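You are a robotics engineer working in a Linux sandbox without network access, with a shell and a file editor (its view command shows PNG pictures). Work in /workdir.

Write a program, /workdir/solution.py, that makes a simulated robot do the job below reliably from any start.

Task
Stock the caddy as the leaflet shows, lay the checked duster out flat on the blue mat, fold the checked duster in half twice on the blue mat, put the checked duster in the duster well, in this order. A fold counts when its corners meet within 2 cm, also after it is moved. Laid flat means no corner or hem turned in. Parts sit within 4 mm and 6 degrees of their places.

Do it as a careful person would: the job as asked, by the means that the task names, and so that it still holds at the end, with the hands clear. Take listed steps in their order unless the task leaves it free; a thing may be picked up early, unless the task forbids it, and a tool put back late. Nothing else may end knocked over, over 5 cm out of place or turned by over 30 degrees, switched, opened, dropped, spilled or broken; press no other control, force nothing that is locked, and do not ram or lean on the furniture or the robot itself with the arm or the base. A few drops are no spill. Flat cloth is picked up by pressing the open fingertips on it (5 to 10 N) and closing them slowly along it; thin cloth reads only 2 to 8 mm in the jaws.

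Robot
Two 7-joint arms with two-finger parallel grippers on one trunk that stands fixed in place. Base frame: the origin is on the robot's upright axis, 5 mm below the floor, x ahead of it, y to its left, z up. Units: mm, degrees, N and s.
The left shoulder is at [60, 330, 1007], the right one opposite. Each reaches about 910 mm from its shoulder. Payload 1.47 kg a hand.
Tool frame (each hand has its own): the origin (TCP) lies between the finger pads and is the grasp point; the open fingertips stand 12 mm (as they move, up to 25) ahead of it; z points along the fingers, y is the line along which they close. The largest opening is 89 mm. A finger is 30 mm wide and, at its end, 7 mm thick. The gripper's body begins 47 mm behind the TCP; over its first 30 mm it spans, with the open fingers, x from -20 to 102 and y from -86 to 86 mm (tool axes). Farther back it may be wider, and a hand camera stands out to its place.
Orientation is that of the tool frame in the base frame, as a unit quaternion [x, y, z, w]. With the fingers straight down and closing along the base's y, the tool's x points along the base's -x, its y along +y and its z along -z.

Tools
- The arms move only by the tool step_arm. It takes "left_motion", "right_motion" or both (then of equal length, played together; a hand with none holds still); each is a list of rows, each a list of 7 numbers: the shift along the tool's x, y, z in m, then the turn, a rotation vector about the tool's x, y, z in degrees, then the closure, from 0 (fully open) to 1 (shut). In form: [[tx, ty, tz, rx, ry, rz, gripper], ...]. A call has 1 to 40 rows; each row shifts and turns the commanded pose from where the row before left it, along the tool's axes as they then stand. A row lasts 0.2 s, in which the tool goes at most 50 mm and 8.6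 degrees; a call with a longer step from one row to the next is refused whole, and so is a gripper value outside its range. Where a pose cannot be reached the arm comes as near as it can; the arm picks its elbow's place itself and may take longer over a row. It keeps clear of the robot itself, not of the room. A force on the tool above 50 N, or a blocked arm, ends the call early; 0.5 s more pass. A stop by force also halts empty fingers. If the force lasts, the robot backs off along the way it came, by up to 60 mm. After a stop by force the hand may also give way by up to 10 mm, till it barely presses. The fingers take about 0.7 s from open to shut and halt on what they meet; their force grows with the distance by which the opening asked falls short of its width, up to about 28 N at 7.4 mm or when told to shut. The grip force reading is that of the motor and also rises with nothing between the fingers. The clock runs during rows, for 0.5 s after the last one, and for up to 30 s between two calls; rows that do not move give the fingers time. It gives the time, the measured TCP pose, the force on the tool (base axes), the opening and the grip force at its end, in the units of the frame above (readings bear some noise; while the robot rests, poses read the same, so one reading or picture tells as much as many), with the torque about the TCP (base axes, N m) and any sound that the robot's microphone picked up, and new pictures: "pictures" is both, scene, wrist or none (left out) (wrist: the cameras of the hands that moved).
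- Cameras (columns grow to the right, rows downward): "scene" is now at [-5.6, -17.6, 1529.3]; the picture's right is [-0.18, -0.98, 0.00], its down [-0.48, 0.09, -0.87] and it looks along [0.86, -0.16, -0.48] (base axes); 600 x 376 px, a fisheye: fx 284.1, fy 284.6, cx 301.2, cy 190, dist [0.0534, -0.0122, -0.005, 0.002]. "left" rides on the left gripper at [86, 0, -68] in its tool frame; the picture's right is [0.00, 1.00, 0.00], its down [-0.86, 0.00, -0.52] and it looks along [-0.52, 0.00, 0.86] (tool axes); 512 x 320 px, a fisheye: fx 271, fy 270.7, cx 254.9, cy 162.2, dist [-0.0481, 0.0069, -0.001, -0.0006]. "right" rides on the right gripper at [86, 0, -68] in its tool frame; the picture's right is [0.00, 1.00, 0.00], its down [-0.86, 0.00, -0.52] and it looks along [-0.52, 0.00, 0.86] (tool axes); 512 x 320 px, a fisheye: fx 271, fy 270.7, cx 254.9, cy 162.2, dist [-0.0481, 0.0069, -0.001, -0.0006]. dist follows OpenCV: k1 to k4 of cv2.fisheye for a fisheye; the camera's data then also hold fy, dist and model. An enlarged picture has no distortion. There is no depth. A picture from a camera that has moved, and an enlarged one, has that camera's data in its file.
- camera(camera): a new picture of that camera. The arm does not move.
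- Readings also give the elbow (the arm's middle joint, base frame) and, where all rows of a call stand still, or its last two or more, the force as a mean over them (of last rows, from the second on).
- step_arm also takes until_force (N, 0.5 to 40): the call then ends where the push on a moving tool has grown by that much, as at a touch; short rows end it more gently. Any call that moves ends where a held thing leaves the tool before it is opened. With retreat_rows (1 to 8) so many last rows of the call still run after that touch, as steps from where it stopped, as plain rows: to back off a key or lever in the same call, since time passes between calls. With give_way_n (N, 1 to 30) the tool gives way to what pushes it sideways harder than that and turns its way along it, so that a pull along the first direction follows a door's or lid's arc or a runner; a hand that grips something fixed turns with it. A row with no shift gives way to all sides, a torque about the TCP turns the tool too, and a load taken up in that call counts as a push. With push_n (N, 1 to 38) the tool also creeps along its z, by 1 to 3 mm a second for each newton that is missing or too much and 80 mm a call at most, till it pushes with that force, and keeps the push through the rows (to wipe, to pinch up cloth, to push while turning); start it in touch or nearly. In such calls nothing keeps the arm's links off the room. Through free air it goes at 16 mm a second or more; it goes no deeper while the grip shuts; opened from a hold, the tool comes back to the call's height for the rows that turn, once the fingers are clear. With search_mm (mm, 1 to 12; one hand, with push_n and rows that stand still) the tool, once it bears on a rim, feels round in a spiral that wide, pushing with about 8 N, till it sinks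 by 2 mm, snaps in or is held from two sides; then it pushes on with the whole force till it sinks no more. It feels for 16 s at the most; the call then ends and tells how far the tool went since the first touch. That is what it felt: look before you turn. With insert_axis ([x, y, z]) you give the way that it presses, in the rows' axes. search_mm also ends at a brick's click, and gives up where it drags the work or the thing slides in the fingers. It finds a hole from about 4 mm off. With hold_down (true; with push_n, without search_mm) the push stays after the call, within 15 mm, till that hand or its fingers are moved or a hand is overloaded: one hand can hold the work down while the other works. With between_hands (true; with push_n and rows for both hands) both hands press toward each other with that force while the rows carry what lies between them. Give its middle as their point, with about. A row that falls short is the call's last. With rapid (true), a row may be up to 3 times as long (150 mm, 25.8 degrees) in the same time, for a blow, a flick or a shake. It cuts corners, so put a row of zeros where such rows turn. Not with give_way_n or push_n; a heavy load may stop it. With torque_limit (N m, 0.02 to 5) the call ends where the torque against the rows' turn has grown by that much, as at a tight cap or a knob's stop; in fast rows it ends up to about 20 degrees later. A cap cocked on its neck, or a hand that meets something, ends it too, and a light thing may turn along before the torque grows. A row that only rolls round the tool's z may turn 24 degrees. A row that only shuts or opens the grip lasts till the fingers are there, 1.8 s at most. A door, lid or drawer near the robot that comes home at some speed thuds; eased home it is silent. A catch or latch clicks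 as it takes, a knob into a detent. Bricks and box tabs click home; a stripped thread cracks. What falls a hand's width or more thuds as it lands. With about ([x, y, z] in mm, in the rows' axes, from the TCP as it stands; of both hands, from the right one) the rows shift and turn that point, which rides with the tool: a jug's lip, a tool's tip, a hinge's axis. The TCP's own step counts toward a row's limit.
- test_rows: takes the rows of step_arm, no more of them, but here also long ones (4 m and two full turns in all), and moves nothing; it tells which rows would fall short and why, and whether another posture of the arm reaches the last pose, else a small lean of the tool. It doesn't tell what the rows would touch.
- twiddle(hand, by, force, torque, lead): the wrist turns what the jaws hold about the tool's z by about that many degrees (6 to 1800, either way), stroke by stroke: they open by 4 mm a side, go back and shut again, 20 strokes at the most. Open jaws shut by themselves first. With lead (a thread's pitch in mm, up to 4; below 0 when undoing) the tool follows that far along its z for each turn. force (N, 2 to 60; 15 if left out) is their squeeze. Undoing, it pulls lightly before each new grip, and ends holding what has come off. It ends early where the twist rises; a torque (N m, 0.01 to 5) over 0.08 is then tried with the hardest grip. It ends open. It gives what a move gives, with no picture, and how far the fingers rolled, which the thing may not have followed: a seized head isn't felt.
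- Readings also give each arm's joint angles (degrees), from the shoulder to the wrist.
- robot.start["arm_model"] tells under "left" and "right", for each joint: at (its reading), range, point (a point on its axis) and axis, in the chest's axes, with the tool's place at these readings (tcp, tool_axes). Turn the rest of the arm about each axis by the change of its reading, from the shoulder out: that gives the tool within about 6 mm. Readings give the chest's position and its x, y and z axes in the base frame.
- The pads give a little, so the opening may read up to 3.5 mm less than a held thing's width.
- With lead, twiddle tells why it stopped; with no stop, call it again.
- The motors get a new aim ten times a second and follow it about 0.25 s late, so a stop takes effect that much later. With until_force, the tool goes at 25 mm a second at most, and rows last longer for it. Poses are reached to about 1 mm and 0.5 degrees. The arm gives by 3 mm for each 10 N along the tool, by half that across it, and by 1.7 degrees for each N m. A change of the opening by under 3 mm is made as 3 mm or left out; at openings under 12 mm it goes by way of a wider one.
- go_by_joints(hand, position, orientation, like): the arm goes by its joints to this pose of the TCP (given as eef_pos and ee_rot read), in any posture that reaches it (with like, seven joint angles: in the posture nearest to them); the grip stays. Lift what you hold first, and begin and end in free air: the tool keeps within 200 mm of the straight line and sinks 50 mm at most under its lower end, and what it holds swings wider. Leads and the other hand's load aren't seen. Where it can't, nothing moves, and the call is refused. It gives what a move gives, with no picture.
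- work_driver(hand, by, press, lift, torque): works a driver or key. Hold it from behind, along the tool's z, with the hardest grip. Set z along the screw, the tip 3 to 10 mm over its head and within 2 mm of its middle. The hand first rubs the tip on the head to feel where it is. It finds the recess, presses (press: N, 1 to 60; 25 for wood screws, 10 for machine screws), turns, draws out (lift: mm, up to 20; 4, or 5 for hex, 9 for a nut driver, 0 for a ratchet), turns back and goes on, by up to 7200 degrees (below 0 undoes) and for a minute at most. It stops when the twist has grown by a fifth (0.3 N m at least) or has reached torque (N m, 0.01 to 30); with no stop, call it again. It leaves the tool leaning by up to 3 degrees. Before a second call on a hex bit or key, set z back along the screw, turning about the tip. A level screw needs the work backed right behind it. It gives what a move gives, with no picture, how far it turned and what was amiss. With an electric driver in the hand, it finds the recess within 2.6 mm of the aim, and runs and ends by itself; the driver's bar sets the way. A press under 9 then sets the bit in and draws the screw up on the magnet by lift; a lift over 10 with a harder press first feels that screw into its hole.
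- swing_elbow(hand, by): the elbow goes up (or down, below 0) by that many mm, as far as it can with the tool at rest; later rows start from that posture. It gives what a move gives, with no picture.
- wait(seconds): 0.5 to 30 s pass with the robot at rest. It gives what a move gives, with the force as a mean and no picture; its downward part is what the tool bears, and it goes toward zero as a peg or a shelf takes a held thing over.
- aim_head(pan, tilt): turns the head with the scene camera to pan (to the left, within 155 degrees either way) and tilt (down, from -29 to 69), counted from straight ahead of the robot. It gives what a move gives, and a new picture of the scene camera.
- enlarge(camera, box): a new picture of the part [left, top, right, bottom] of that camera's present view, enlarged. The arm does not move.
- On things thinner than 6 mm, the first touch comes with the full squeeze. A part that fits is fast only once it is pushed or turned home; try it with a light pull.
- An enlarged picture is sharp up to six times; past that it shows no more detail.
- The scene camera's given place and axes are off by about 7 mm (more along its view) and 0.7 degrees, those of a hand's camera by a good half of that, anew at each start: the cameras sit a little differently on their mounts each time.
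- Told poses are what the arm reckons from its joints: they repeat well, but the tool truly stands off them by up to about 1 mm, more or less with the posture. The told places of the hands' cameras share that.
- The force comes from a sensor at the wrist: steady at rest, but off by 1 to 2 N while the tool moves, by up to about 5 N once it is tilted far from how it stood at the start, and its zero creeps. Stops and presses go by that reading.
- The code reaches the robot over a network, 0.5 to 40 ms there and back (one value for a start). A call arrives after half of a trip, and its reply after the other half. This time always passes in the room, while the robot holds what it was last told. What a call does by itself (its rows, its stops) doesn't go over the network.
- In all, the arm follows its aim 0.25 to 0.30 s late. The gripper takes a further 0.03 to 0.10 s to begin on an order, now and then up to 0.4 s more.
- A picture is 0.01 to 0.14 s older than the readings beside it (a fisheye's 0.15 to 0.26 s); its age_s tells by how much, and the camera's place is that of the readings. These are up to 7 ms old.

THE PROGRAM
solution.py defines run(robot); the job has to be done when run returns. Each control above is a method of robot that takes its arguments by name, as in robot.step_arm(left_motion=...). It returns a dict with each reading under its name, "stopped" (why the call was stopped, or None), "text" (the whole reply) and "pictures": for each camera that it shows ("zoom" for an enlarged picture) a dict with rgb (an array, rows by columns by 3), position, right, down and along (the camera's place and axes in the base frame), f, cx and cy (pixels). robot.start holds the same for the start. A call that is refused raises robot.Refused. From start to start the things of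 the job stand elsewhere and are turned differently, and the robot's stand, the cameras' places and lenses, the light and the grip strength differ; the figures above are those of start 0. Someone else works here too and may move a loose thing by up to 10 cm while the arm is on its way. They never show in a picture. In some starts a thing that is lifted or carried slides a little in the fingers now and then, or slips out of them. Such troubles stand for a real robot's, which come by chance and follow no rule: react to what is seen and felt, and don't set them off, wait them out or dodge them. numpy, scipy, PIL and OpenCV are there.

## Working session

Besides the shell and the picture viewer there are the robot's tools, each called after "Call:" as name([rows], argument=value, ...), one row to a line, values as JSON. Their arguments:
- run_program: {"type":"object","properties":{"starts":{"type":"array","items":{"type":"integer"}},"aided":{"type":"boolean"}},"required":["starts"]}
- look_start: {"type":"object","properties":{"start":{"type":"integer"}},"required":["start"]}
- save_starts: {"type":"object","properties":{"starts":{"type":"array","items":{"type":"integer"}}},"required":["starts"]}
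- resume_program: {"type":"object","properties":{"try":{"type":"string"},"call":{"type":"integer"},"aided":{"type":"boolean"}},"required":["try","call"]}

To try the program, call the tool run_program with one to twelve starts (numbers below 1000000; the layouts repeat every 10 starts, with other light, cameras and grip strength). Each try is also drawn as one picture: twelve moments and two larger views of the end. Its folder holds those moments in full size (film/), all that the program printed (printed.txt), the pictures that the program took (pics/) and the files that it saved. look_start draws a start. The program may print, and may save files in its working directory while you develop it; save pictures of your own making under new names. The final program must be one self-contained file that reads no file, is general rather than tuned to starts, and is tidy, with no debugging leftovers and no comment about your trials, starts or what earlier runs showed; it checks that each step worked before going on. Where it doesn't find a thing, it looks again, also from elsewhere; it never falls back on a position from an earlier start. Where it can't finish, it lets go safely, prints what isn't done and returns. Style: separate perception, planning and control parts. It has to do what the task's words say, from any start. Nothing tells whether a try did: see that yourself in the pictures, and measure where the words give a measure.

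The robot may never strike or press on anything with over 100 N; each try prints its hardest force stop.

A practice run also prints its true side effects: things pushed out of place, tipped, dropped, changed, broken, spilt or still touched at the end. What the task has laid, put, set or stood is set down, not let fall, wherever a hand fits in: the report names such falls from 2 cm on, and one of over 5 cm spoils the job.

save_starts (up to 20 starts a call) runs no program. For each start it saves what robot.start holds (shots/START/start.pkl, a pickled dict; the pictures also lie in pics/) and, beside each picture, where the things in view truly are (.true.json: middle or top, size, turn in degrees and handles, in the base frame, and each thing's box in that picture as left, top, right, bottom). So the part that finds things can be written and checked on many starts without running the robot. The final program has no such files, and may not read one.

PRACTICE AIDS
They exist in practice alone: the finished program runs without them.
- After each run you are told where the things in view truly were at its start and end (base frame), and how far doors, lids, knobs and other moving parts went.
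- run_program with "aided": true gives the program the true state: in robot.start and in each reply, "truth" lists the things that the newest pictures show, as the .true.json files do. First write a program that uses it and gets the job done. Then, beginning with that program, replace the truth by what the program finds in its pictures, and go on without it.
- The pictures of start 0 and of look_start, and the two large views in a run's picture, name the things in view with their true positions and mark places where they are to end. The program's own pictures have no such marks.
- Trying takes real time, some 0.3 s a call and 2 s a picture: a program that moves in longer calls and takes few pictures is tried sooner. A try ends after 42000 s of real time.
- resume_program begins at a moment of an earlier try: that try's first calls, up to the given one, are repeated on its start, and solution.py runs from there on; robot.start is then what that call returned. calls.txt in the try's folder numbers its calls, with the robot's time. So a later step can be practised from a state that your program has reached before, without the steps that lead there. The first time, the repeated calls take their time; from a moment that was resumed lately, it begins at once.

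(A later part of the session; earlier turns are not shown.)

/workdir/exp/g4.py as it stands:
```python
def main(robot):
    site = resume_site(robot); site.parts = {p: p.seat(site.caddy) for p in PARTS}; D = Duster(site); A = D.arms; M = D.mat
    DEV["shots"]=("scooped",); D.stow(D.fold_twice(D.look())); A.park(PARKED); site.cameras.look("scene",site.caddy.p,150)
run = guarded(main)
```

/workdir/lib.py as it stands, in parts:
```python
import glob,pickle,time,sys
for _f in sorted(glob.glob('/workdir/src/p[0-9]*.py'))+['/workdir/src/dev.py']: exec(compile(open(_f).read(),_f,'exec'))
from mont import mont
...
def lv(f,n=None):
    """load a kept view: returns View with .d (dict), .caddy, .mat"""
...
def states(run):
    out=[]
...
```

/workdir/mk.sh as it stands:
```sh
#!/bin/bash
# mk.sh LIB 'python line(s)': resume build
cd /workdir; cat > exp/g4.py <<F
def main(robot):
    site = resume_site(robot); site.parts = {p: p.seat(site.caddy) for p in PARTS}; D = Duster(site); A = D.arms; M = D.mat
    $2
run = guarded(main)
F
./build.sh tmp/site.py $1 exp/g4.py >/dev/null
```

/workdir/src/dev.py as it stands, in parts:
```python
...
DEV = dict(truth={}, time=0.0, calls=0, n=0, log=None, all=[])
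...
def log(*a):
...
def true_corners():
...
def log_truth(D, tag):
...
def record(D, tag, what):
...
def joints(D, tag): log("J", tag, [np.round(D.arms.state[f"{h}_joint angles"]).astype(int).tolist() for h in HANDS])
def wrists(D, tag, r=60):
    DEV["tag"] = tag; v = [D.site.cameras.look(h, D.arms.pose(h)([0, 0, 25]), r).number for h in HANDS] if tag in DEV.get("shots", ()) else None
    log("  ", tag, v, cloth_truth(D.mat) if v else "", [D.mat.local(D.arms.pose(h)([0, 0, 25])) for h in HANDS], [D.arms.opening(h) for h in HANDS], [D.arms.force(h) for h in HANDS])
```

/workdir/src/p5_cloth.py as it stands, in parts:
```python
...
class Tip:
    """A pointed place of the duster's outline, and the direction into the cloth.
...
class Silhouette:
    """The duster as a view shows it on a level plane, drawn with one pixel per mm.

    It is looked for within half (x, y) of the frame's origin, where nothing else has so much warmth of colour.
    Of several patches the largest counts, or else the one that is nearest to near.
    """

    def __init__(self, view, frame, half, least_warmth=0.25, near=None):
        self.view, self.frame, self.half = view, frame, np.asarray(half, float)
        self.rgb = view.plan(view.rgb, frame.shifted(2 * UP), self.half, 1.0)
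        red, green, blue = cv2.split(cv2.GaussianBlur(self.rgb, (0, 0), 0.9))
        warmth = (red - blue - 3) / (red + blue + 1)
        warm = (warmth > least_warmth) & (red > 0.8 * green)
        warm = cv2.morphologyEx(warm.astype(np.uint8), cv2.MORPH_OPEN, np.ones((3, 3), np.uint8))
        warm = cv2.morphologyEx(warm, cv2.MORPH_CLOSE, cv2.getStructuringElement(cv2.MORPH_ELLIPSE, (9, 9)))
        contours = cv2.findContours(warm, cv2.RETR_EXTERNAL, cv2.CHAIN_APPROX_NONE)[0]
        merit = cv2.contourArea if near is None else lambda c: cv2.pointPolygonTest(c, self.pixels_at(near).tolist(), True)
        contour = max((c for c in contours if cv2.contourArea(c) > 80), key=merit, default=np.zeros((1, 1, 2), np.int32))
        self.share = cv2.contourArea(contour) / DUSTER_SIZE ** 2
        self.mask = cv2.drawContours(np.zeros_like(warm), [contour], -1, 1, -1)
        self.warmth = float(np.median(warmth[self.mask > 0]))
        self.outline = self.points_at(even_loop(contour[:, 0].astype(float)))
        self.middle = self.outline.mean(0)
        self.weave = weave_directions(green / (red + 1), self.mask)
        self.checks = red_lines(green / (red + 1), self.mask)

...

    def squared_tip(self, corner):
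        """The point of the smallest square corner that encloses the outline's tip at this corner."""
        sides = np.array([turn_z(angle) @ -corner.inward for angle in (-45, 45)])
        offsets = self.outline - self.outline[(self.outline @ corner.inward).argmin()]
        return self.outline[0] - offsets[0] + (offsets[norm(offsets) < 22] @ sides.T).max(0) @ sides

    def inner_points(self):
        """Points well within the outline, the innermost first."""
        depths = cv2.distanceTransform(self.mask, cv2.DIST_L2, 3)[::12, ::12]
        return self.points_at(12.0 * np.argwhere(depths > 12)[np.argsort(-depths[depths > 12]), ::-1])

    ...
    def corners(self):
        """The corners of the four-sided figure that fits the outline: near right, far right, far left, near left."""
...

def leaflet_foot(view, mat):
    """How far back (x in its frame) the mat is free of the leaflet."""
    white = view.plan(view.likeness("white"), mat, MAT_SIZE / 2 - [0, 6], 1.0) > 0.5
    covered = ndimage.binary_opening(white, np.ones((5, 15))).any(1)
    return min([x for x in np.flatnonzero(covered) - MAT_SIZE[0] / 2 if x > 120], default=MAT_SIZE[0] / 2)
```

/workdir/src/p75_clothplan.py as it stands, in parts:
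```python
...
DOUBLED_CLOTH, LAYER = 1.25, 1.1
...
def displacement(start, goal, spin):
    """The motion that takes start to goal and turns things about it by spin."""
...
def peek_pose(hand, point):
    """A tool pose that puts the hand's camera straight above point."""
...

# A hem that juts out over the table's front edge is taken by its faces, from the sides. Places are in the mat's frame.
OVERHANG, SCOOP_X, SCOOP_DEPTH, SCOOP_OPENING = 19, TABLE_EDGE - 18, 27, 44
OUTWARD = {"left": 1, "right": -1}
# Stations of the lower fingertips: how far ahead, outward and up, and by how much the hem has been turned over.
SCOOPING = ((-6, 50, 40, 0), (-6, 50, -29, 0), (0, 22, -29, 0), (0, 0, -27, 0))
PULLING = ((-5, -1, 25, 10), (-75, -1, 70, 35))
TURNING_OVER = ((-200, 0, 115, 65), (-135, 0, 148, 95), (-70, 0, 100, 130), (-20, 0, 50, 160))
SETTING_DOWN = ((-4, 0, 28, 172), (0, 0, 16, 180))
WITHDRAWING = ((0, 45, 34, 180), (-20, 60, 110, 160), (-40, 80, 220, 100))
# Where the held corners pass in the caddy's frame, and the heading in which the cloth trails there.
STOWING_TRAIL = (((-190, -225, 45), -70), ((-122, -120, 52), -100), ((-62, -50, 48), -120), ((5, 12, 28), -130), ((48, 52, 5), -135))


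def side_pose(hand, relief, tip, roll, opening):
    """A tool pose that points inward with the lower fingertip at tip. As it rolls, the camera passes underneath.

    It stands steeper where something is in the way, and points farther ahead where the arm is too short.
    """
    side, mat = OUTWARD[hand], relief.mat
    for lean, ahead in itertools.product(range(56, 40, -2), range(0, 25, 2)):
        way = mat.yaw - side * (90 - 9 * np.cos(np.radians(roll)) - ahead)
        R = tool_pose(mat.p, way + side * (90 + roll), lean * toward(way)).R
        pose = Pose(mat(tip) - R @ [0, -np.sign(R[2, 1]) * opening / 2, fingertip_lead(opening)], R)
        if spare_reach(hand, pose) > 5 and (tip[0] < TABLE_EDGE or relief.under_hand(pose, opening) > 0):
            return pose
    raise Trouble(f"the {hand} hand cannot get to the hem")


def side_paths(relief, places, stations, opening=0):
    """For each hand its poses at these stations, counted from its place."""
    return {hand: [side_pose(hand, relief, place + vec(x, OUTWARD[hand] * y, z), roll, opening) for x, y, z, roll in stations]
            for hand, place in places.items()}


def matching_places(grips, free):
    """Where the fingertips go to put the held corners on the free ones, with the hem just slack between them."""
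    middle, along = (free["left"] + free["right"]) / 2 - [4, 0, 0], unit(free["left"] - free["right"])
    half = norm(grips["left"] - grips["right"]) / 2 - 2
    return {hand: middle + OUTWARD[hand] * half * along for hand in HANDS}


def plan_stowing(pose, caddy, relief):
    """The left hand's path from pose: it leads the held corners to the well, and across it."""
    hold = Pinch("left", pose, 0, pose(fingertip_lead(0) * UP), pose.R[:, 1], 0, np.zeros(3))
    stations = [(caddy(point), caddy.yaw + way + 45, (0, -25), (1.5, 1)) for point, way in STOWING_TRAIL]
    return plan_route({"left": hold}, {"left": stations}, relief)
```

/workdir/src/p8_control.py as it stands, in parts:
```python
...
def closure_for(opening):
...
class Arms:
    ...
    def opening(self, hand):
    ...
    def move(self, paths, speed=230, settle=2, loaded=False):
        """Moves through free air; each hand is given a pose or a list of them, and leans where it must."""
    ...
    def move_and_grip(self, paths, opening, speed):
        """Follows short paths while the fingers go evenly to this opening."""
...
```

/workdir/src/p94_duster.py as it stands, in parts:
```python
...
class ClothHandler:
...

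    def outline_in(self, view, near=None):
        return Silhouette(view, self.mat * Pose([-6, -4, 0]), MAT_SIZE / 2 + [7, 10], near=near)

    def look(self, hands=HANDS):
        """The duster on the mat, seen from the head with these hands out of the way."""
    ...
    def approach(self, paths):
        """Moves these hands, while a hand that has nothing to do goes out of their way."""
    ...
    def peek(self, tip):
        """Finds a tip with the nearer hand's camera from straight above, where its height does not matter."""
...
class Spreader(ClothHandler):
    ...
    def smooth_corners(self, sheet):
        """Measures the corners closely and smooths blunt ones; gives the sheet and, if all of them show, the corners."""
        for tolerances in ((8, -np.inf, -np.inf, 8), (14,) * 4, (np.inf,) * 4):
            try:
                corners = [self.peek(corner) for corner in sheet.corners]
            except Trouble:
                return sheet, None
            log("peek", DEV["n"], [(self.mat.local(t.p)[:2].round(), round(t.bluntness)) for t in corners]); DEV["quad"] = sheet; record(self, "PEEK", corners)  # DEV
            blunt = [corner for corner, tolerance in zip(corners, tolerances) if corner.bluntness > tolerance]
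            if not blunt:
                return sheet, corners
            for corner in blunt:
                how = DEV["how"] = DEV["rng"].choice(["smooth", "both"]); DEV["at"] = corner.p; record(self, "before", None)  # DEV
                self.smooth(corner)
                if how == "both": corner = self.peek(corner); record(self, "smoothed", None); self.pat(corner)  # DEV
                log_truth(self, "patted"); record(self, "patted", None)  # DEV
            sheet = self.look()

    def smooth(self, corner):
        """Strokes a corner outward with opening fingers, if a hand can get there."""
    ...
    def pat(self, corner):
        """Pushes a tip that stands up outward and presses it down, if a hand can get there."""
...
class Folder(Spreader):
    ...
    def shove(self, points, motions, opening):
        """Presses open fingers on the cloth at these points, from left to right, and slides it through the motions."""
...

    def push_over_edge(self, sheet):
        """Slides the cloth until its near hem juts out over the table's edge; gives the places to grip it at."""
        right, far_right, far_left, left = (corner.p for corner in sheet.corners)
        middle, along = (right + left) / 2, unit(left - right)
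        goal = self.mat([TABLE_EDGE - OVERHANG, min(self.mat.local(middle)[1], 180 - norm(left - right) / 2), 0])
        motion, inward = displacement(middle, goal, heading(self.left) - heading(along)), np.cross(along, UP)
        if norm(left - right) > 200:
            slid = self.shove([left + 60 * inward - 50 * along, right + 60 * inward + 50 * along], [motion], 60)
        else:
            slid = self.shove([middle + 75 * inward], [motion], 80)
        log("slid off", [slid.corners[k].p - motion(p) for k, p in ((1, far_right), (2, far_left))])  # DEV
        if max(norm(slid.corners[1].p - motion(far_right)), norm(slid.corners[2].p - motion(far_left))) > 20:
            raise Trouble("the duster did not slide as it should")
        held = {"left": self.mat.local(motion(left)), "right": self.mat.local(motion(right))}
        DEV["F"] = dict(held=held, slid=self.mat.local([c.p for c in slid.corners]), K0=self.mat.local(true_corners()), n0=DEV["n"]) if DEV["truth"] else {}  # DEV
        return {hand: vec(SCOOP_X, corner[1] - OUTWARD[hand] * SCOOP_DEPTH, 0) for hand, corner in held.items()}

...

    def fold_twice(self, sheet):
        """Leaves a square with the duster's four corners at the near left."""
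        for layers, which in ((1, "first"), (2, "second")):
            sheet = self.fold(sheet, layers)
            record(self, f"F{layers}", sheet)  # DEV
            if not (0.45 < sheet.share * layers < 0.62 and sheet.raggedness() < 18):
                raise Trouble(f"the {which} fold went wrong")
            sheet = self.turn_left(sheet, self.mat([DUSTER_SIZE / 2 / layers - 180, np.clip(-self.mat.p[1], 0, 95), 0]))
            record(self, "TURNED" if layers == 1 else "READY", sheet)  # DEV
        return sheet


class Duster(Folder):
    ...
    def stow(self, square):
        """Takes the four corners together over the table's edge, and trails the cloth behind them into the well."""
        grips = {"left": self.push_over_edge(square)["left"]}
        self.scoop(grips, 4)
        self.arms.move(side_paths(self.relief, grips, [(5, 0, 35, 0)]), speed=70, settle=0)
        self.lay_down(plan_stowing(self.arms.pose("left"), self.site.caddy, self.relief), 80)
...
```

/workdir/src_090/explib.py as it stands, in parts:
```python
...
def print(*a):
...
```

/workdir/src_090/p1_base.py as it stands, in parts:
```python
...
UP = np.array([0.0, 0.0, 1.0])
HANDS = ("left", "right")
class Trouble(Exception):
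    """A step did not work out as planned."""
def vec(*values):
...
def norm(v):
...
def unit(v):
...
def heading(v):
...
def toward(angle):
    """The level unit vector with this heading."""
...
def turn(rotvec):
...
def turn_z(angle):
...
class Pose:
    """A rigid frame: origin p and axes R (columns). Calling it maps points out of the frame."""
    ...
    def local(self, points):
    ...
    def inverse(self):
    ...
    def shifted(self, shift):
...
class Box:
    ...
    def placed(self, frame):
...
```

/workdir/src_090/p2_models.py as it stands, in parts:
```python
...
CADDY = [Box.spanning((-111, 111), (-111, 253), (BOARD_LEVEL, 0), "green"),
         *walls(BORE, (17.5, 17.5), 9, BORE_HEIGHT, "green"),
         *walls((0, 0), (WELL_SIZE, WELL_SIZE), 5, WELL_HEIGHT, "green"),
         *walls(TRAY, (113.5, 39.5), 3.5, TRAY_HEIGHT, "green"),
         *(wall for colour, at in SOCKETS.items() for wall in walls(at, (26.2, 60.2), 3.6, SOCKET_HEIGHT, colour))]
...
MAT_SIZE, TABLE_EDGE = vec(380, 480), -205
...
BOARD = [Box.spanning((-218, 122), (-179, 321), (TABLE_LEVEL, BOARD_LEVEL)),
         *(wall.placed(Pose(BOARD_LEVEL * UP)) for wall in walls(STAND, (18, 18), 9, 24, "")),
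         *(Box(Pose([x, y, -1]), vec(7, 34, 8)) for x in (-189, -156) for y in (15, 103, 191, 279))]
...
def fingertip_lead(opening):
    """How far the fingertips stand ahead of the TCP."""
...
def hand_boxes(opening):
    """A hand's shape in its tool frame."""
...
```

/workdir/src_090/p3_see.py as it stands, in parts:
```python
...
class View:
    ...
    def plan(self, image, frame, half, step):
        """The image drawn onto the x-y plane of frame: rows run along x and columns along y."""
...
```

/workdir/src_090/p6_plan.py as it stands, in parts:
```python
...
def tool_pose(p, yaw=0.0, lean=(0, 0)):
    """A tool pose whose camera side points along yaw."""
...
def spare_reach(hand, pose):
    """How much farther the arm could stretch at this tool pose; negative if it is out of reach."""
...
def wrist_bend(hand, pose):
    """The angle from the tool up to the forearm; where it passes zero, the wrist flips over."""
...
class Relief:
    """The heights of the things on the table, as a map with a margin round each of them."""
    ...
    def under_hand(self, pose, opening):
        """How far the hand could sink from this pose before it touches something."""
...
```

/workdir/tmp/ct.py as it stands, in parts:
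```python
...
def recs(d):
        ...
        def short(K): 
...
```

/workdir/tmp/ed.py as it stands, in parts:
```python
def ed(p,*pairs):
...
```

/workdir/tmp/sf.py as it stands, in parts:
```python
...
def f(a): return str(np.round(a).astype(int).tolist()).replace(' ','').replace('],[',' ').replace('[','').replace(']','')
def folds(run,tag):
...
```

```bash
cd /workdir; cat > tmp/rot.py <<'E'
import sys; sys.path.insert(0,'/workdir/tmp')
from sf import *
for d,r,F,held,free,s in folds('094','F1'):
    P=np.array([F['places'][h] for h in HANDS]); T=np.array(F['tips']); Hd=np.array([F['head'][h] for h in HANDS])
    K0,K1,K2=F['K0'],F['K1'],F['K2']
    print(d[-2:],'cmd dy %.0f skew %.0f'%((Hd-T)[:,1].mean(),(Hd[0,0]-Hd[1,0])/2),'| true free skew0 %.0f skew1 %.0f dy1 %.0f'%((K0[free[0],0]-K0[free[1],0])/2,(K1[free[0],0]-K1[free[1],0])/2,K1[free,1].mean()-K1[held,1].mean()),'pull',f((K1-K0)[free,:2]),'| moved',f((K2-K1)[free,:2]), 'second cmd dy %.0f skew %.0f'%((P-Hd)[:,1].mean(),((P-Hd)[0,0]-(P-Hd)[1,0])/2))
# floor / table colours
for d in sorted(glob.glob('/workdir/runs/094*')):
    run=os.path.basename(d)
    for l in open(d+'/log.txt'):
        if 'LOOK' in l: m=int(l.split()[3])
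        if 'slid off' in l: break
    v=lv(run,m); g=lambda x,y,h:np.median(v.plan(v.rgb,v.mat*Pose([x,y,0]),h,1.0).reshape(-1,3),0)
    S=sil(v); print(run[-2:],'floor',g(-250,0,(8,200)),np.percentile(v.plan(v.rgb,v.mat*Pose([-255,0,0]),(8,200),1.0)[...,0],99).round(2),'top',g(-198,-200,(3,30)),'front',g(-213,-200,(3,30)),'cloth',np.percentile(S.rgb[S.mask>0][:,0],[0.5,5,50]))
M=Pose([673,-255,740])
for h,y in(('left',170),('right',-115),('right',20),('right',170)):
    p=peek_pose(h,M([-224,y,0])); print(h,y,wrist_bend(h,p),spare_reach(h,p))
E
python3 tmp/rot.py
```

```text
80 cmd dy 2 skew -3 | true free skew0 1 skew1 2 dy1 0 pull -96,-3 -98,1 | moved 1,0 -1,0 second cmd dy 8 skew 2
81 cmd dy -3 skew 4 | true free skew0 8 skew1 1 dy1 -8 pull -99,11 -87,13 | moved -2,1 2,0 second cmd dy 4 skew -3
82 cmd dy -5 skew 4 | true free skew0 7 skew1 7 dy1 -8 pull -100,-4 -101,0 | moved -3,0 3,0 second cmd dy 5 skew -2
82 cmd dy 3 skew -3 | true free skew0 -0 skew1 -3 dy1 21 pull -101,-2 -96,0 | moved 2,0 -2,0 second cmd dy 5 skew -0
83 cmd dy -11 skew 4 | true free skew0 5 skew1 8 dy1 -17 pull -92,-6 -98,-4 | moved -7,-2 11,-3 second cmd dy 5 skew -9
83 cmd dy 2 skew 1 | true free skew0 3 skew1 5 dy1 4 pull -98,-4 -101,-1 | moved 4,0 -2,0 second cmd dy 5 skew 9
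84 cmd dy -3 skew 4 | true free skew0 4 skew1 6 dy1 -2 pull -99,0 -103,3 | moved 2,1 0,1 second cmd dy -2 skew 6
85 cmd dy 3 skew -7 | true free skew0 1 skew1 0 dy1 10 pull -101,1 -99,4 | moved 2,0 -1,-1 second cmd dy 2 skew 8
86 cmd dy 2 skew -3 | true free skew0 -3 skew1 -2 dy1 8 pull -97,-3 -100,0 | moved 0,0 0,0 second cmd dy 4 skew -1
87 cmd dy -9 skew 3 | true free skew0 -4 skew1 -3 dy1 -14 pull -97,0 -99,1 | moved -6,-1 4,-1 second cmd dy -2 skew -6
88 cmd dy -2 skew -3 | true free skew0 4 skew1 5 dy1 -2 pull -96,-6 -98,0 | moved 0,0 0,0 second cmd dy 2 skew 6
88 cmd dy -5 skew 1 | true free skew0 -3 skew1 -1 dy1 -10 pull -95,-9 -100,-3 | moved -1,0 1,0 second cmd dy 8 skew -4
89 cmd dy -13 skew 10 | true free skew0 12 skew1 12 dy1 -24 pull -98,1 -98,3 | moved -7,1 8,-2 second cmd dy 4 skew -10
89 cmd dy 6 skew -8 | true free skew0 -7 skew1 -6 dy1 14 pull -98,-4 -100,0 | moved 3,1 -3,0 second cmd dy 9 skew 3
80 floor [35.42 31.05 14.83] 46.83 top [113.23 114.05 113.64] front [58.83 59.27 57.35] cloth [113.34 126.23 154.47]
81 floor [32.88 25.71 15.96] 45.25 top [115.26 115.02 115.59] front [71.32 71.06 70.49] cloth [103.1  115.07 138.8 ]
82 floor [39.35 32.7  15.52] 52.72 top [136.   136.88 136.02] front [66.89 68.13 65.03] cloth [114.58 134.36 162.57]
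83 floor [39.03 32.54 20.87] 52.73 top [88.56 88.69 88.76] front [50.66 50.65 49.29] cloth [121.45 135.92 169.2 ]
84 floor [43.42 33.87 18.8 ] 55.67 top [113.46 114.77 114.27] front [70.32 71.13 69.93] cloth [107.26 135.18 167.87]
85 floor [34.5  28.34 14.28] 45.55 top [127.52 128.02 127.31] front [69.82 69.8  68.59] cloth [136.15 150.85 180.1 ]
86 floor [44.55 32.17 23.72] 63.99 top [124.86 126.83 126.22] front [67.59 68.26 66.22] cloth [138.07 151.25 179.4 ]
87 floor [39.87 29.6  17.24] 53.07 top [116.29 116.94 117.63] front [61.7  62.26 61.11] cloth [100.16 116.03 143.88]
88 floor [31.77 26.77 13.26] 43.39 top [113.72 116.53 113.99] front [66.11 67.43 64.67] cloth [104.15 114.92 134.36]
89 floor [37.61 32.82 16.92] 51.38 top [98.06 99.43 96.23] front [57.24 58.17 55.6 ] cloth [109.08 127.37 155.33]
left 170 16.361805439551123 280.286825690978
right -115 16.338415336174222 453.84170789642315
right 20 15.558521759412532 444.871641978405
right 170 13.390572640881192 387.48605405875855
```

```bash
cd /workdir && grep -n -B3 -A3 "STOPPED" runs/094_start81/log.txt | cut -c1-420 | tail -40; grep -n "def hand_boxes" -A22 src/p2_models.py; grep -h " J \(low\|down\)" runs/094_start8[0-9]/log.txt | cut -d' ' -f4- | awk 'NR%3==0'
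```

```text
136-c426 t821 slid [[left 0.00 [ 0.6 -0.3  2. ]] [right 0.00 [-0.3  0.4  3.5]]]
137-c430 t828 LOOK 115 share 0.95 [262 288 278 288] rag 3 | [[46,-113,14],[-207,-112,-23],[-221,166,-6],[62,159,10]] open 0.95 top 14
138-c430 t828 slid off [[ 1.6 -2.1  0. ] [0.5 1.  0. ]]
139:c432 t835    STOPPED: stopped in row 18 (left hand): the force on the tool passed its limit at 50 N (the readings are from after the stop); the commanded pose is now the me [[-1.4 -0.6  0.2] [ 0.6 -0.2  1.6]]
140-c432 t835 TROUBLE! a move was stopped in row 18 (left hand): the force on the tool passed its limit at 50 N (the readings are from after the stop); the commanded pose is now the measured one
141-c436 t841 LOOK 116 share 0.95 [262 289 278 288] rag 3 | [[46,-113,14],[-209,-113,-21],[-221,166,-6],[62,159,10]] open 0.95 top 14
142-c436 t841    pair [[[-202. -115.] 0.84] [[  54. -119.] 0.86]] 5.24 0.08
--
196-c594 t1147 slid [[right 0.00 [0.2 0.3 2.7]]]
197-c598 t1152 LOOK 153 share 0.48 [269 140 272 146] rag 7 | [[58,173,9],[51,166,13],[-224,176,10],[-223,178,6]] open 0.5 top 16
198-c598 t1152 slid off [[-3.9 -9.6  0. ] [  3.3 -11.6   0. ]]
199:c600 t1160    STOPPED: stopped in row 19 (left hand): the force on the tool passed its limit at 50 N (the readings are from after the stop); the commanded pose is now the me [[-1.3  0.7 -0.5] [1.7 0.7 1.8]]
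200-c600 t1160 TROUBLE! a move was stopped in row 19 (left hand): the force on the tool passed its limit at 50 N (the readings are from after the stop); the commanded pose is now the measured one
170:def hand_boxes(opening):
171-    """A hand's shape in its tool frame."""
172-    tip, gap, boxes = fingertip_lead(opening), opening / 2, []
173-    for s in (-1, 1):
174-        boxes += [Box.spanning((-15, 15), (s * gap, s * (gap + 11)), (tip - 38, tip), "finger"),
175-                  Box(Pose([0, s * (gap + 22), tip - 62], turn([35 * s, 0, 0])), vec(26, 16, 52), "finger"),
176-                  Box.spanning((-8, 8), (0, s * (gap + 42)), (tip - 95, tip - 77))]
177-    return boxes + [Box.spanning((-23, 23), (-50, 50), (-90, -45)), Box.spanning((-38, 38), (-48, 48), (-250, -90)),
178-                    Box.spanning((-56, -30), (-18, 18), (-117, -75)), Box.spanning((66, 107), (-18, 18), (-97, -57))]
179-
180-
181-@functools.lru_cache(maxsize=None)
182-def hand_points(opening):
183-    """Points all over a hand's surface in its tool frame, with some room round all but the fingers."""
184-    points = []
185-    for box in hand_boxes(opening):
186-        size, spacing = (box.size, 5) if box.kind == "finger" else (box.size + 10, 10)
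187-        grid = np.array(list(itertools.product(*(np.linspace(-1, 1, int(s / spacing) + 2) for s in size))))
188-        points.append(box.pose(grid[np.abs(grid).max(1) == 1] * size / 2))
189-    return np.vstack(points)
190-
191-
192-# A nearly shut hand as balls (x, y, z, radius) in its tool frame.
low [[16 44 26 108 111 24 -65] [-19 30 11 129 72 54 -63]]
low [[25 36 13 119 118 34 -67] [-35 32 11 126 56 61 -63]]
down [[14 52 15 87 82 33 145] [-11 62 11 66 45 77 144]]
down [[20 53 6 82 72 43 152] [-19 70 4 50 44 92 140]]
low [[18 39 22 116 118 28 -70] [-24 14 -6 77 1 88 -29]]
low [[23 36 16 119 119 33 -68] [-35 30 31 136 71 44 -65]]
down [[19 51 8 87 83 34 147] [-15 64 -6 62 51 92 135]]
low [[32 31 -6 126 110 48 -63] [-39 31 26 133 63 49 -62]]
down [[23 51 -5 85 86 46 148] [-9 63 18 67 43 69 148]]
low [[18 30 8 131 115 42 -71] [-39 35 31 130 60 46 -61]]
low [[16 30 11 130 116 41 -71] [-30 34 39 134 76 36 -63]]
low [[15 31 13 129 116 39 -72] [-24 15 -5 76 1 89 -29]]
low [[22 47 24 104 119 22 -70] [-17 32 4 129 70 59 -66]]
low [[15 32 6 129 110 44 -70] [-28 36 23 127 66 48 -62]]
down [[10 49 5 93 85 44 138] [2 70 9 54 49 74 150]]
low [[29 40 16 111 118 30 -65] [-24 32 -9 124 60 71 -69]]
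down [[20 58 12 75 64 39 158] [-10 55 0 77 53 79 135]]
low [[22 44 25 108 118 23 -69] [-24 33 -10 123 59 72 -69]]
low [[17 40 28 113 116 24 -69] [-15 26 3 136 75 58 -70]]
low [[11 32 11 129 109 42 -69] [-13 36 29 127 85 38 -64]]
low [[10 32 13 129 109 41 -70] [-43 15 18 77 -5 89 -25]]
low [[13 31 8 130 109 43 -69] [-19 40 37 127 83 32 -64]]
low [[11 31 10 130 108 43 -69] [-50 16 27 76 -8 89 -24]]
```

```bash
cd /workdir && cat > tmp/x.py <<'E'
import sys; sys.path.insert(0,'/workdir/tmp')
from sf import *
run='094_start81'; v=lv(run,115); M,C=v.mat,v.caddy
print('caddy in mat',M.local(C.p),C.yaw-M.yaw, M.p)
rel=Relief(M,[b.placed(C) for b in CADDY+BOARD])
for s in states(run):
    if s['call'] in (431,432,599,600):
        P=Pose(s['left_eef_pos'],Rotation.from_quat(s['left_ee_rot']).as_matrix()); L=M.inverse()*P
        print(s['call'],L.p,L.R[:,2],s['left_joint angles'],s['left_opening'])
        for b in hand_boxes(44)[-1:]: print('  cam',L(b.corners()).min(0),L(b.corners()).max(0))
for b in BOARD: c=M.local(b.placed(C).corners()); print(c.min(0),c.max(0))
for t in v.d['truth']: print(t['name'],M.local(np.array(t.get('centre',t.get('top')))),t.get('size'))
E
python3 tmp/x.py; sed -n '432p;600p' runs/094_start81/calls.txt | cut -c1-600; ls runs/094_start81 | grep -v '^v'; cat tmp/kin.py | head -60
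```

```text
caddy in mat [ 30.15 428.89  15.99] 0.4585435051587936 [ 673.34 -255.12  731.69]
431 [-225.07  223.07  199.11] [ 0.12 -0.82 -0.56] [9.5, 5.7, 17.0, 130.2, 80.6, 45.5, -32.6] 43.9
  cam [-173.51  269.79  215.88] [-124.83  328.74  268.26]
432 [-224.28  166.98    2.31] [ 0.15 -0.81 -0.57] [16.4, 38.6, 18.8, 118.3, 105.8, 33.8, -65.6] 43.9
  cam [-175.66  214.88   20.04] [-125.68  274.81   72.43]
599 [-225.45  229.16  202.01] [ 0.13 -0.82 -0.56] [7.3, 4.8, 18.3, 130.8, 80.4, 46.2, -33.0] 43.5
  cam [-174.11  276.07  218.93] [-125.46  334.99  271.17]
600 [-224.07  171.02    3.81] [ 0.15 -0.81 -0.57] [14.7, 38.5, 20.0, 118.7, 105.0, 33.7, -66.1] 43.5
  cam [-175.03  218.68   21.61] [-125.31  278.43   74.09]
[-190.41  248.15   -0.01] [153.58 750.85  10.99]
[ -6.75 255.59  10.99] [  2.54 291.66  34.99]
[ 20.25 255.8   10.99] [ 29.54 291.88  34.99]
[  2.47 255.66  10.99] [ 20.54 264.8   34.99]
[  2.25 282.66  10.99] [ 20.32 291.8   34.99]
[-162.6   425.35   10.99] [-155.32  459.4    18.99]
[-163.3   513.34   10.99] [-156.03  547.4    18.99]
[-164.    601.34   10.99] [-156.73  635.4    18.99]
[-164.71  689.34   10.99] [-157.44  723.39   18.99]
[-129.6   425.61   10.99] [-122.33  459.67   18.99]
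[-130.3   513.61   10.99] [-123.03  547.66   18.99]
[-131.01  601.61   10.99] [-123.73  635.66   18.99]
[-131.71  689.6    10.99] [-124.44  723.66   18.99]
chalk carton [ 53.13 644.19  58.31] [58.0, 24.0, 85.0]
chalk carton [-52.16 642.08  58.31] [58.0, 24.0, 85.0]
chalk carton [104.37 644.1   58.31] [58.0, 24.0, 85.0]
chalk carton [ -0.01 643.09  58.31] [58.0, 24.0, 85.0]
board rubber [ 74.64 566.9   34.31] [36.0, 110.0, 36.0]
chalk holder [-39.7  564.92  70.31] [16.0, 16.0, 104.0]
checked duster [-85.04  24.08   0.31] None
blue mat [-1.34 -0.    0.31] [480.0, 380.0]
duster well [ 29.66 428.95  16.31] [210.0, 210.0]
caddy kit board [-18.34 499.67  17.31] [500.0, 340.0, 35.0]
blackboard caddy [ 28.82 500.19  28.31] [364.0, 222.0, 35.0]
432 834.8 s step_arm
600 1159.6 s step_arm
calls.txt
film
film.png
log.txt
pics
printed.txt
rec.pkl
solution.py
states.pkl
import sys; sys.path.insert(0,'/workdir')
from lib import *
from scipy.optimize import least_squares
S=pickle.load(open(sorted(glob.glob('/workdir/shots/*/start.pkl'))[0],'rb'))
AM=S['arm_model']
def fk(hand,q):
    m=AM[hand]; T=Pose()
    for ax,at,p,a in zip(m['axis'],m['at'],m['point'],q):
        R=turn(unit(ax)*(a-at)); p=np.array(p); T=T*Pose(p-R@p,R)
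    return Pose([0,0,1007])*T*Pose(m['tcp'],np.array(m['tool_axes']).T)
def ik(hand,pose,like,w=0.02):
    like=np.array(like,float)
    def f(q):
        e=pose.inverse()*fk(hand,q); return np.r_[e.p,3*Rotation.from_matrix(e.R).as_rotvec(degrees=True),w*(q-like)]
    r=np.array(AM[hand]['range']).T
    s=least_squares(f,like,bounds=r); return s.x,norm(s.fun[:6])
if __name__=='__main__':
    print(fk('left',S['left_joint angles']).p,S['left_eef_pos'])
```

```bash
cd /workdir && cat > tmp/pk.py <<'E'
import sys; sys.path.insert(0,'/workdir/tmp')
from sf import *
import collections
T=collections.defaultdict(list); B=[]
def sq(S,corner,rad):
    sides = np.array([turn_z(angle) @ -corner.inward for angle in (-45, 45)])
    offsets = S.outline - S.outline[(S.outline @ corner.inward).argmin()]
    return S.outline[0] - offsets[0] + (offsets[norm(offsets) < rad] @ sides.T).max(0) @ sides
for d in sorted(glob.glob('/workdir/runs/09[04]*')):
    run=os.path.basename(d)
    for fl in recs(d):
        if fl['tag']!='FLAT': continue
        v0=lv(run,fl['n']); M=v0.mat; Q=M(fl.get('quad',fl['seen']))
        tips=[Tip(q, unit(unit(a - q) + unit(b - q))) for q, a, b in zip(Q, np.roll(Q, 1, 0), np.roll(Q, -1, 0))]
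        sg=np.array([[-1,-1,1],[1,-1,1],[1,1,1],[-1,1,1]])
        for k in range(4):
            v=lv(run,fl['n']-3+k); S=Silhouette(v,M*Pose([-6,-4,0]),MAT_SIZE/2+[7,10],near=tips[k].p+8*tips[k].inward)
            K=fl['K'][norm(fl['K']-fl['seen'][k]).argmin()]; B.append(fl['blunt'][k])
            T['refind'].append((K-fl['seen'][k])*sg[k])
            for rad in (1,6,10,15,22): T[rad].append((K-M.local(sq(S,tips[k],rad)))*sg[k])
B=np.array(B)
for k,a in T.items():
    a=np.array(a)[:,:2]; print(k,len(a),a.mean(0),a.std(0),'sharp',a[B<8].mean(0),a[B<8].std(0),'blunt',a[B>=8].mean(0),a[B>=8].std(0))
E
python3 tmp/pk.py
```

```text
refind 136 [0.94 1.62] [3.8  3.54] sharp [0.04 0.39] [2.68 2.49] blunt [1.94 2.99] [4.55 4.01]
1 136 [0.33 0.68] [4.29 4.2 ] sharp [-0.57 -0.2 ] [2.69 2.39] blunt [1.34 1.67] [5.39 5.4 ]
6 136 [-0.91 -0.63] [4.16 3.97] sharp [-1.38 -0.96] [2.96 2.48] blunt [-0.37 -0.26] [5.13 5.13]
10 136 [-1.48 -1.44] [3.98 3.77] sharp [-1.67 -1.33] [3.09 2.6 ] blunt [-1.26 -1.57] [4.78 4.76]
15 136 [-2.05 -2.34] [3.78 3.66] sharp [-1.92 -1.7 ] [3.25 2.86] blunt [-2.2  -3.07] [4.3  4.27]
22 136 [-2.72 -3.38] [3.61 3.75] sharp [-2.13 -2.12] [3.33 3.03] blunt [-3.38 -4.8 ] [3.79 3.98]
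```

```bash
cd /workdir && cp -r src src_094 && cat tmp/ed.py && cat > tmp/e1.py <<'E'
import sys; sys.path.insert(0,'/workdir/tmp')
from ed import ed
ed('src/p75_clothplan.py',
('# A hem that juts out over','def plan_stowing'),
'''# A hem that juts out over the table's front edge is taken by its faces, from the sides. Places are in the mat's frame.
OVERHANGS, SCOOP_DEPTHS = {1: 15, 2: 18, 4: 22}, {1: 28, 2: 32, 4: 36}
SCOOP_X, SCOOP_OPENING = TABLE_EDGE - 19, 85
OUTWARD = {"left": 1, "right": -1}
# Stations of the lower fingertips: how far ahead, outward and up, and by how much the hem has been turned over.
SCOOPING = ((-32, 5, 70, 0), (-32, 5, -40, 0), (-1, 5, -40, 0))
RAISING = ((0, 5, -30, 0), (0, 5, -18, 0), (0, 5, 0, 0))
PULLING = ((-5, -1, 25, 10), (-75, -1, 70, 35))
WITHDRAWING = ((0, 44, 42, 180), (-20, 60, 110, 160), (-40, 80, 220, 100))
# The share of the way from there to the free corners, the height and the turn.
TURNING_OVER = ((0.26, 115, 65), (0.5, 145, 95), (0.74, 100, 130), (0.93, 50, 160), (0.985, 28, 172), (1, 16, 180))
# How far the free corners follow the pull, and how far they creep as the upper half comes down.
PULLED, CREEP = vec(-98, 0, 0), vec(3, 0, 0)
# Where the held corners pass in the caddy's frame, and the heading in which the cloth trails there.
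STOWING_TRAIL = (((-190, -225, 45), -70), ((-122, -120, 52), -100), ((-62, -50, 48), -120), ((5, 12, 28), -130), ((48, 52, 5), -135))


def side_pose(hand, relief, tip, roll, opening=0):
    """A tool pose that points inward with the lower fingertip at tip. As it rolls, the camera passes underneath.

    It stands steeper or higher where something is in the way. It points a little ahead where it is below the
    table's edge, and where the arm is too short.
    """
    side, mat = OUTWARD[hand], relief.mat
    for rise, lean, ahead in itertools.product((0, 6, 12), range(56, 44, -2), range(0, 25, 2)):
        way = mat.yaw - side * (90 - ahead - np.interp(tip[2], (-30, -18), (10, 0)))
        R = tool_pose(mat.p, way + side * (90 + roll), lean * toward(way)).R
        pose = Pose(mat(tip + rise * UP) - R @ [0, -np.sign(R[2, 1]) * opening / 2, fingertip_lead(opening)], R)
        if spare_reach(hand, pose) > 5 and (tip[0] < TABLE_EDGE or relief.under_hand(pose, opening) > 0):
            return pose
    raise Trouble(f"the {hand} hand cannot get to the hem")


def side_paths(relief, places, stations, opening=0):
    """For each hand its poses at these stations, counted from its place."""
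    return {hand: [side_pose(hand, relief, place + vec(x, OUTWARD[hand] * y, z), roll, opening) for x, y, z, roll in stations]
            for hand, place in places.items()}


def best_fold(held, free, weights):
    """The half turn about a crease that brings the held corners nearest to the free ones."""
    middle = np.average((held + free) / 2, 0, weights)
    folds = [Pose(middle, turn(180 * toward(way))) * Pose(-middle) for way in np.arange(75, 105, 0.2)]
    return min(folds, key=lambda fold: norm(fold(held) - free) ** 2 @ weights)


def plan_turning_over(relief, grips, places):
    """The paths on which the hands go from the end of the pull to their places, with the hem just slack."""
    paths = {}
    for hand, place in places.items():
        start = grips[hand] + [PULLING[-1][0], 0, 0]
        paths[hand] = [side_pose(hand, relief, start + share * (place - start) + [0, -OUTWARD[hand], z], roll)
                       for share, z, roll in TURNING_OVER]
    return paths


def plan_stowing''')
ed('src/p5_cloth.py',
('    def squared_tip','    def inner_points'),'    def inner_points',
'''    Of several patches the largest counts, or else the one that is nearest to near.
    """

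    def __init__(self, view, frame, half, least_warmth=0.25, near=None):''',
'''    What has less than least_light of its brightness is the floor. Of several patches the largest counts, or else
    the one that is nearest to near.
    """

    def __init__(self, view, frame, half, least_warmth=0.25, least_light=0.0, near=None):''',
'''        warm = cv2.morphologyEx(warm.astype(np.uint8), cv2.MORPH_OPEN''',
'''        warm &= red >= least_light * np.percentile(red[warm], 95) if warm.any() else False
        warm = cv2.morphologyEx(warm.astype(np.uint8), cv2.MORPH_OPEN''',
'def leaflet_foot(',
'''def cloth_pattern(view, frame, half):
    """The duster's shape and checks round the origin of frame, whatever the light."""
    red, green, blue = cv2.split(cv2.GaussianBlur(view.plan(view.rgb, frame.shifted(2 * UP), (half, half), 1.0), (0, 0), 1.2))
    return np.dstack([np.clip((red - blue) / (red + blue + 1), 0, 0.4), 2 * np.clip(1 - green / (red + 1), 0, 0.4)])


def follow_corner(corner, before, after, shift, reach=30):
    """Where a corner has got to between two views, having moved by about shift."""
    frame = Pose(corner.p + 14 * corner.inward)
    likeness = cv2.matchTemplate(cloth_pattern(after, frame.shifted(shift), 26 + reach), cloth_pattern(before, frame, 26),
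                                 cv2.TM_CCOEFF_NORMED)
    log("follow", likeness.max())  # DEV
    if likeness.max() < 0.85:
        raise Trouble("a corner of the duster was lost from sight")
    return corner.p + shift + [*np.subtract(np.unravel_index(likeness.argmax(), likeness.shape), reach), 0]


def leaflet_foot(''')
ed('src/p94_duster.py',
'''    def outline_in(self, view, near=None):
''','''    def outline_in(self, view, near=None):
        if near is not None and self.mat.local(near)[0] < TABLE_EDGE:
            return Silhouette(view, Pose(near, self.mat.R), (60, 60), least_light=0.5, near=near)
''',
'''                how = DEV["how"] = DEV["rng"].choice(["smooth", "both"]); DEV["at"] = corner.p; record(self, "before", None)  # DEV
                self.smooth(corner)
                if how == "both": corner = self.peek(corner); record(self, "smoothed", None); self.pat(corner)  # DEV
                log_truth(self, "patted"); record(self, "patted", None)  # DEV
''','''                self.smooth(corner)
                self.pat(self.peek(corner))
''',
('    def push_over_edge','    def fold_twice'),
'''    def push_over_edge(self, sheet, layers):
        """Slides the cloth until its near corners jut out over the table's edge; gives the head's view and its corners."""
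        right, left = self.peek(sheet.corners[0]).p, self.peek(sheet.corners[3]).p
        middle, along = (right + left) / 2, unit(left - right)
        goal = self.mat([TABLE_EDGE - OVERHANGS[layers], min(self.mat.local(middle)[1], 170 - norm(left - right) / 2), 0])
        motion, inward = displacement(middle, goal, heading(self.left) - heading(along)), np.cross(along, UP)
        if layers == 1:
            slid = self.shove([left + 60 * inward - 50 * along, right + 60 * inward + 50 * along], [motion], 60)
        else:
            slid = self.shove([middle + 75 * inward], [motion], 80)
        DEV["F"] = dict(K0=self.mat.local(true_corners()), n0=DEV["n"], rigid=self.mat.local(motion(np.array([left, right])))) if DEV["truth"] else {}  # DEV
        return slid.view, [self.peek(Tip(motion(corner.p), motion.R @ corner.inward)) for corner in sheet.corners]

    def scoop(self, hand, corner, layers):
        """Raises the lower finger under a jutting corner and shuts the upper one on it; gives the fingertips' place."""
        arms = self.arms
        grip = vec(SCOOP_X, self.mat.local(corner.p)[1] - OUTWARD[hand] * SCOOP_DEPTHS[layers], 0)
        path = functools.partial(side_paths, self.relief, {hand: grip})
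        arms.closure[hand] = closure_for(SCOOP_OPENING)
        self.approach(path([(-10, 30, 170, 0)], SCOOP_OPENING))
        for _ in range(2):
            arms.move(path(SCOOPING, SCOOP_OPENING), speed=70, settle=0)
            joints(self, "low"); wrists(self, "under", hands=[hand])  # DEV
            arms.move(path(RAISING, SCOOP_OPENING), speed=30, settle=1)
            wrists(self, "scooped", hands=[hand])  # DEV
            arms.move_and_grip(path([(0, 3, 2, 0)], 36), 36, 30)
            arms.move_and_grip(path([(0, 0, 3, 0)]), 0, 12)
            wrists(self, "shut", hands=[hand]); DEV["F"]["op"] = [arms.opening(h) for h in HANDS]  # DEV
            if -0.4 < arms.opening(hand) - LAYER * layers < 2.5:
                return grip
            arms.move_and_grip(path([(-3, 5, 0, 0)], 36), 36, 30)
            arms.move_and_grip(path([(-32, 45, 20, 0)], SCOOP_OPENING), SCOOP_OPENING, 50)
        raise Trouble("the fingers did not catch the hem")

    def fold(self, sheet, layers):
        """Folds the near half of the cloth onto the far half."""
        arms, mat, relief = self.arms, self.mat, self.relief
        before, (right, far_right, far_left, left) = self.push_over_edge(sheet, layers)
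        held, free = mat.local([left.p, right.p]), mat.local([far_left.p, far_right.p])
        grips = {hand: self.scoop(hand, corner, layers) for hand, corner in zip(HANDS, (left, right))}
        arms.move(side_paths(relief, grips, PULLING), speed=80, loaded=True)
        joints(self, "pulled"); DEV["tag"] = "pulled"  # DEV
        after = self.site.cameras.look("scene", mat.p, 300)
        pulled = mat.local([follow_corner(corner, before, after, mat.R @ PULLED) for corner in (far_left, far_right)])
        pull = displacement(free.mean(0), pulled.mean(0) + CREEP, heading(pulled[0] - pulled[1]) - heading(free[0] - free[1]))
        motion = pull * best_fold(held, free, (1, 1) if layers == 1 else (1, 0.2))
        places = {hand: motion(grip) for hand, grip in grips.items()}
        DEV["F"].update(tips=[mat.local(arms.pose(h)([0, 0, 25])) for h in HANDS], held=held, free=free, pulled=pulled, grips=grips, places=places, aimed=motion(held), K1=mat.local(true_corners()), n1=DEV["n"]) if DEV["truth"] else None  # DEV
        arms.move(plan_turning_over(relief, grips, places), speed=75, loaded=True)
        wrists(self, "down"); joints(self, "down"); log_truth(self, "down"); DEV["F"].update(K2=mat.local(true_corners()), tips2=[mat.local(arms.pose(h)([0, 0, 25])) for h in HANDS]) if DEV["truth"] else None  # DEV
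        if min(map(arms.opening, HANDS)) < 0.7:
            raise Trouble("the duster slipped out of the fingers")
        arms.grip(dict.fromkeys(HANDS, 14))
        arms.move(side_paths(relief, places, WITHDRAWING[:1]), speed=60, settle=0)
        arms.move(side_paths(relief, places, WITHDRAWING[1:]), settle=0)
        return self.look()

    def fold_twice''',
'''        grips = {"left": self.push_over_edge(square)["left"]}
        self.scoop(grips, 4)
''','''        grips = {"left": self.scoop("left", self.push_over_edge(square, 4)[1][3], 4)}
''',
'''            record(self, f"F{layers}", sheet)  # DEV
''','''            record(self, f"F{layers}", sheet)  # DEV
            with contextlib.suppress(Trouble): [self.peek(c) for c in sheet.corners[layers:3]]  # DEV
''')
ed('src/dev.py','def wrists(D, tag, r=60):','def wrists(D, tag, r=60, hands=HANDS):','r).number for h in HANDS]','r).number for h in hands]')
E
python3 tmp/e1.py; sed -n '/^class Pose/,/^class Box/p' src/p1_base.py | head -60; cat mksite.py
```

```text
def ed(p,*pairs):
    p='/workdir/src/'+p; s=open(p).read()
    for a,b in zip(pairs[::2],pairs[1::2]):
        if isinstance(a,tuple):
            i=s.index(a[0]); j=s.index(a[1],i); s=s[:i]+b+s[j:]
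        else:
            assert s.count(a)==1,(s.count(a),a); s=s.replace(a,b)
    open(p,'w').write(s)
class Pose:
    """A rigid frame: origin p and axes R (columns). Calling it maps points out of the frame."""

    def __init__(self, p=(0, 0, 0), R=None):
        self.p = np.array(p, float)
        self.R = np.eye(3) if R is None else np.array(R, float)

    def __call__(self, points):
        return np.asarray(points, float) @ self.R.T + self.p

    def __mul__(self, other):
        return Pose(self(other.p), self.R @ other.R)

    def local(self, points):
        return (np.asarray(points, float) - self.p) @ self.R

    def inverse(self):
        return Pose(-self.p @ self.R, self.R.T)

    def shifted(self, shift):
        return Pose(self.p + shift, self.R)

    def nudged(self, change):
        """This frame after a shift and a turn (six numbers) along its own axes."""
        return self * Pose(change[:3], turn(change[3:]))

    def slid(self, change):
        """This frame after a shift along the base's axes and a turn about the vertical."""
        return Pose(self.p + change[:3], turn_z(change[3]) @ self.R)

    @property
    def yaw(self):
        return heading(self.R[:, 0])


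@dataclass
class Box:
import sys,glob,pickle,numpy as np
S={}
for run in [r for a in sys.argv[1:] for r in sorted(glob.glob('/workdir/runs/'+a))]:
    m={};w={}
    for f in sorted(glob.glob(f'{run}/v*.pkl')):
        d=pickle.load(open(f,'rb')); w[d['name']]=np.array(d['white']).tolist(); m={k:np.array(v).tolist() for k,v in d['mounts'].items()}
        key=tuple(d['mat'][0].tolist()) if 'mat' in d else None
    S[key]=([a.tolist() for a in d['caddy']],[a.tolist() for a in d['mat']],m,w,run[-11:])
open('/workdir/tmp/site.py','w').write(f'''def resume_site(robot):
    site = DEV["site"] = Site(robot); site.cameras.aim_head(8, 48); S = {S}
    c, m, mo, w, name = S[min(S, key=lambda k: norm(true_frame("blue mat").p + [0, 0, 2] - k))]; log("site", name)
    site.caddy, site.mat = Pose(*c), Pose(*m)
    site.cameras.mounts = {{k: np.array(v) for k, v in mo.items()}}; site.cameras.whites = {{k: np.array(v) for k, v in w.items()}}
    return site
''')
Traceback (most recent call last):
  File "/workdir/tmp/e1.py", line 3, in <module>
    ed('src/p75_clothplan.py',
    ~~^^^^^^^^^^^^^^^^^^^^^^^^
  File "/workdir/tmp/ed.py", line 2, in ed
    p='/workdir/src/'+p; s=open(p).read()
                           ~~~~^^^
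FileNotFoundError: [Errno 2] No such file or directory: '/workdir/src/src/p75_clothplan.py'
```

```bash
cd /workdir && sed -i "s#ed('src/#ed('#; s#^def plan_stowing''')#''')#; s#'    def inner_points'),'    def inner_points',#'    def inner_points'),'',#; s#^    def fold_twice''',#''',#" tmp/e1.py && python3 tmp/e1.py && python3 mksite.py '094*' && ./mk.sh exp/none.py 'DEV["shots"]=("under","scooped","shut"); D.stow(D.fold_twice(D.look()))' && grep -c "" solution.py
```

```text
2626
```

Call:
resume_program(try="094_start89", call=303, aided=true)

```text
start 89: the program ran to its end; ended at 731 s after 53 calls; force stops 0; side effects: none; picture: runs/095_start89/film.png
truly, at the start (base frame, mm): chalk carton middle [485.0, 726.0, 747.0], turned 35.0 degrees; chalk carton middle [528.0, 544.0, 789.0], turned -86.0 degrees; chalk carton middle [535.0, 456.0, 789.0], turned -86.0 degrees; chalk carton middle [541.0, 368.0, 789.0], turned -86.0 degrees; board rubber middle [581.0, 165.0, 762.0], turned 116.0 degrees; chalk holder middle [707.0, 210.0, 798.0], turned -86.0 degrees; checked duster middle [790.0, -103.0, 752.0], its own corners [[773.0, -45.0, 736.0], [697.0, -81.0, 742.0], [850.0, -187.0, 736.0], [838.0, -42.0, 736.0]], 30% lying open; blue mat top [714.0, -64.0, 735.0], turned -86.0 degrees; duster well top [715.0, 366.0, 751.0], turned -86.0 degrees
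truly, at the end (base frame, mm): chalk carton middle [722.0, 582.0, 794.0], turned -85.0 degrees; chalk carton middle [620.0, 574.0, 794.0], turned -86.0 degrees; chalk carton middle [775.0, 586.0, 794.0], turned -86.0 degrees; chalk carton middle [671.0, 578.0, 794.0], turned -86.0 degrees; board rubber middle [749.0, 506.0, 769.0], turned 95.0 degrees; chalk holder middle [636.0, 498.0, 805.0], turned -4.0 degrees; checked duster middle [622.0, -46.0, 741.0], its own corners [[710.0, -174.0, 736.0], [677.0, 102.0, 745.0], [679.0, 102.0, 736.0], [690.0, -187.0, 746.0]], 48% lying open; blue mat top [714.0, -64.0, 735.0], turned -86.0 degrees; duster well top [715.0, 366.0, 751.0], turned -86.0 degrees; caddy kit board middle [662.0, 434.0, 753.0], turned -86.0 degrees; blackboard caddy middle [710.0, 437.0, 764.0], turned -86.0 degrees; school t-shirt middle [954.0, 400.0, 771.0], its own corners (two of the hem, then the upper outer ends) [[873.0, 399.0, 737.0], [948.0, 423.0, 737.0], [978.0, 304.0, 736.0], [888.0, 469.0, 738.0]], the middle of its top edge [1050.0, 355.0, 737.0], 17% lying open; blackboard set leaflet middle [1040.0, 0.0, 868.0], turned -83.0 degrees
EXC Trouble('the left hand fell short of its aim')
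```

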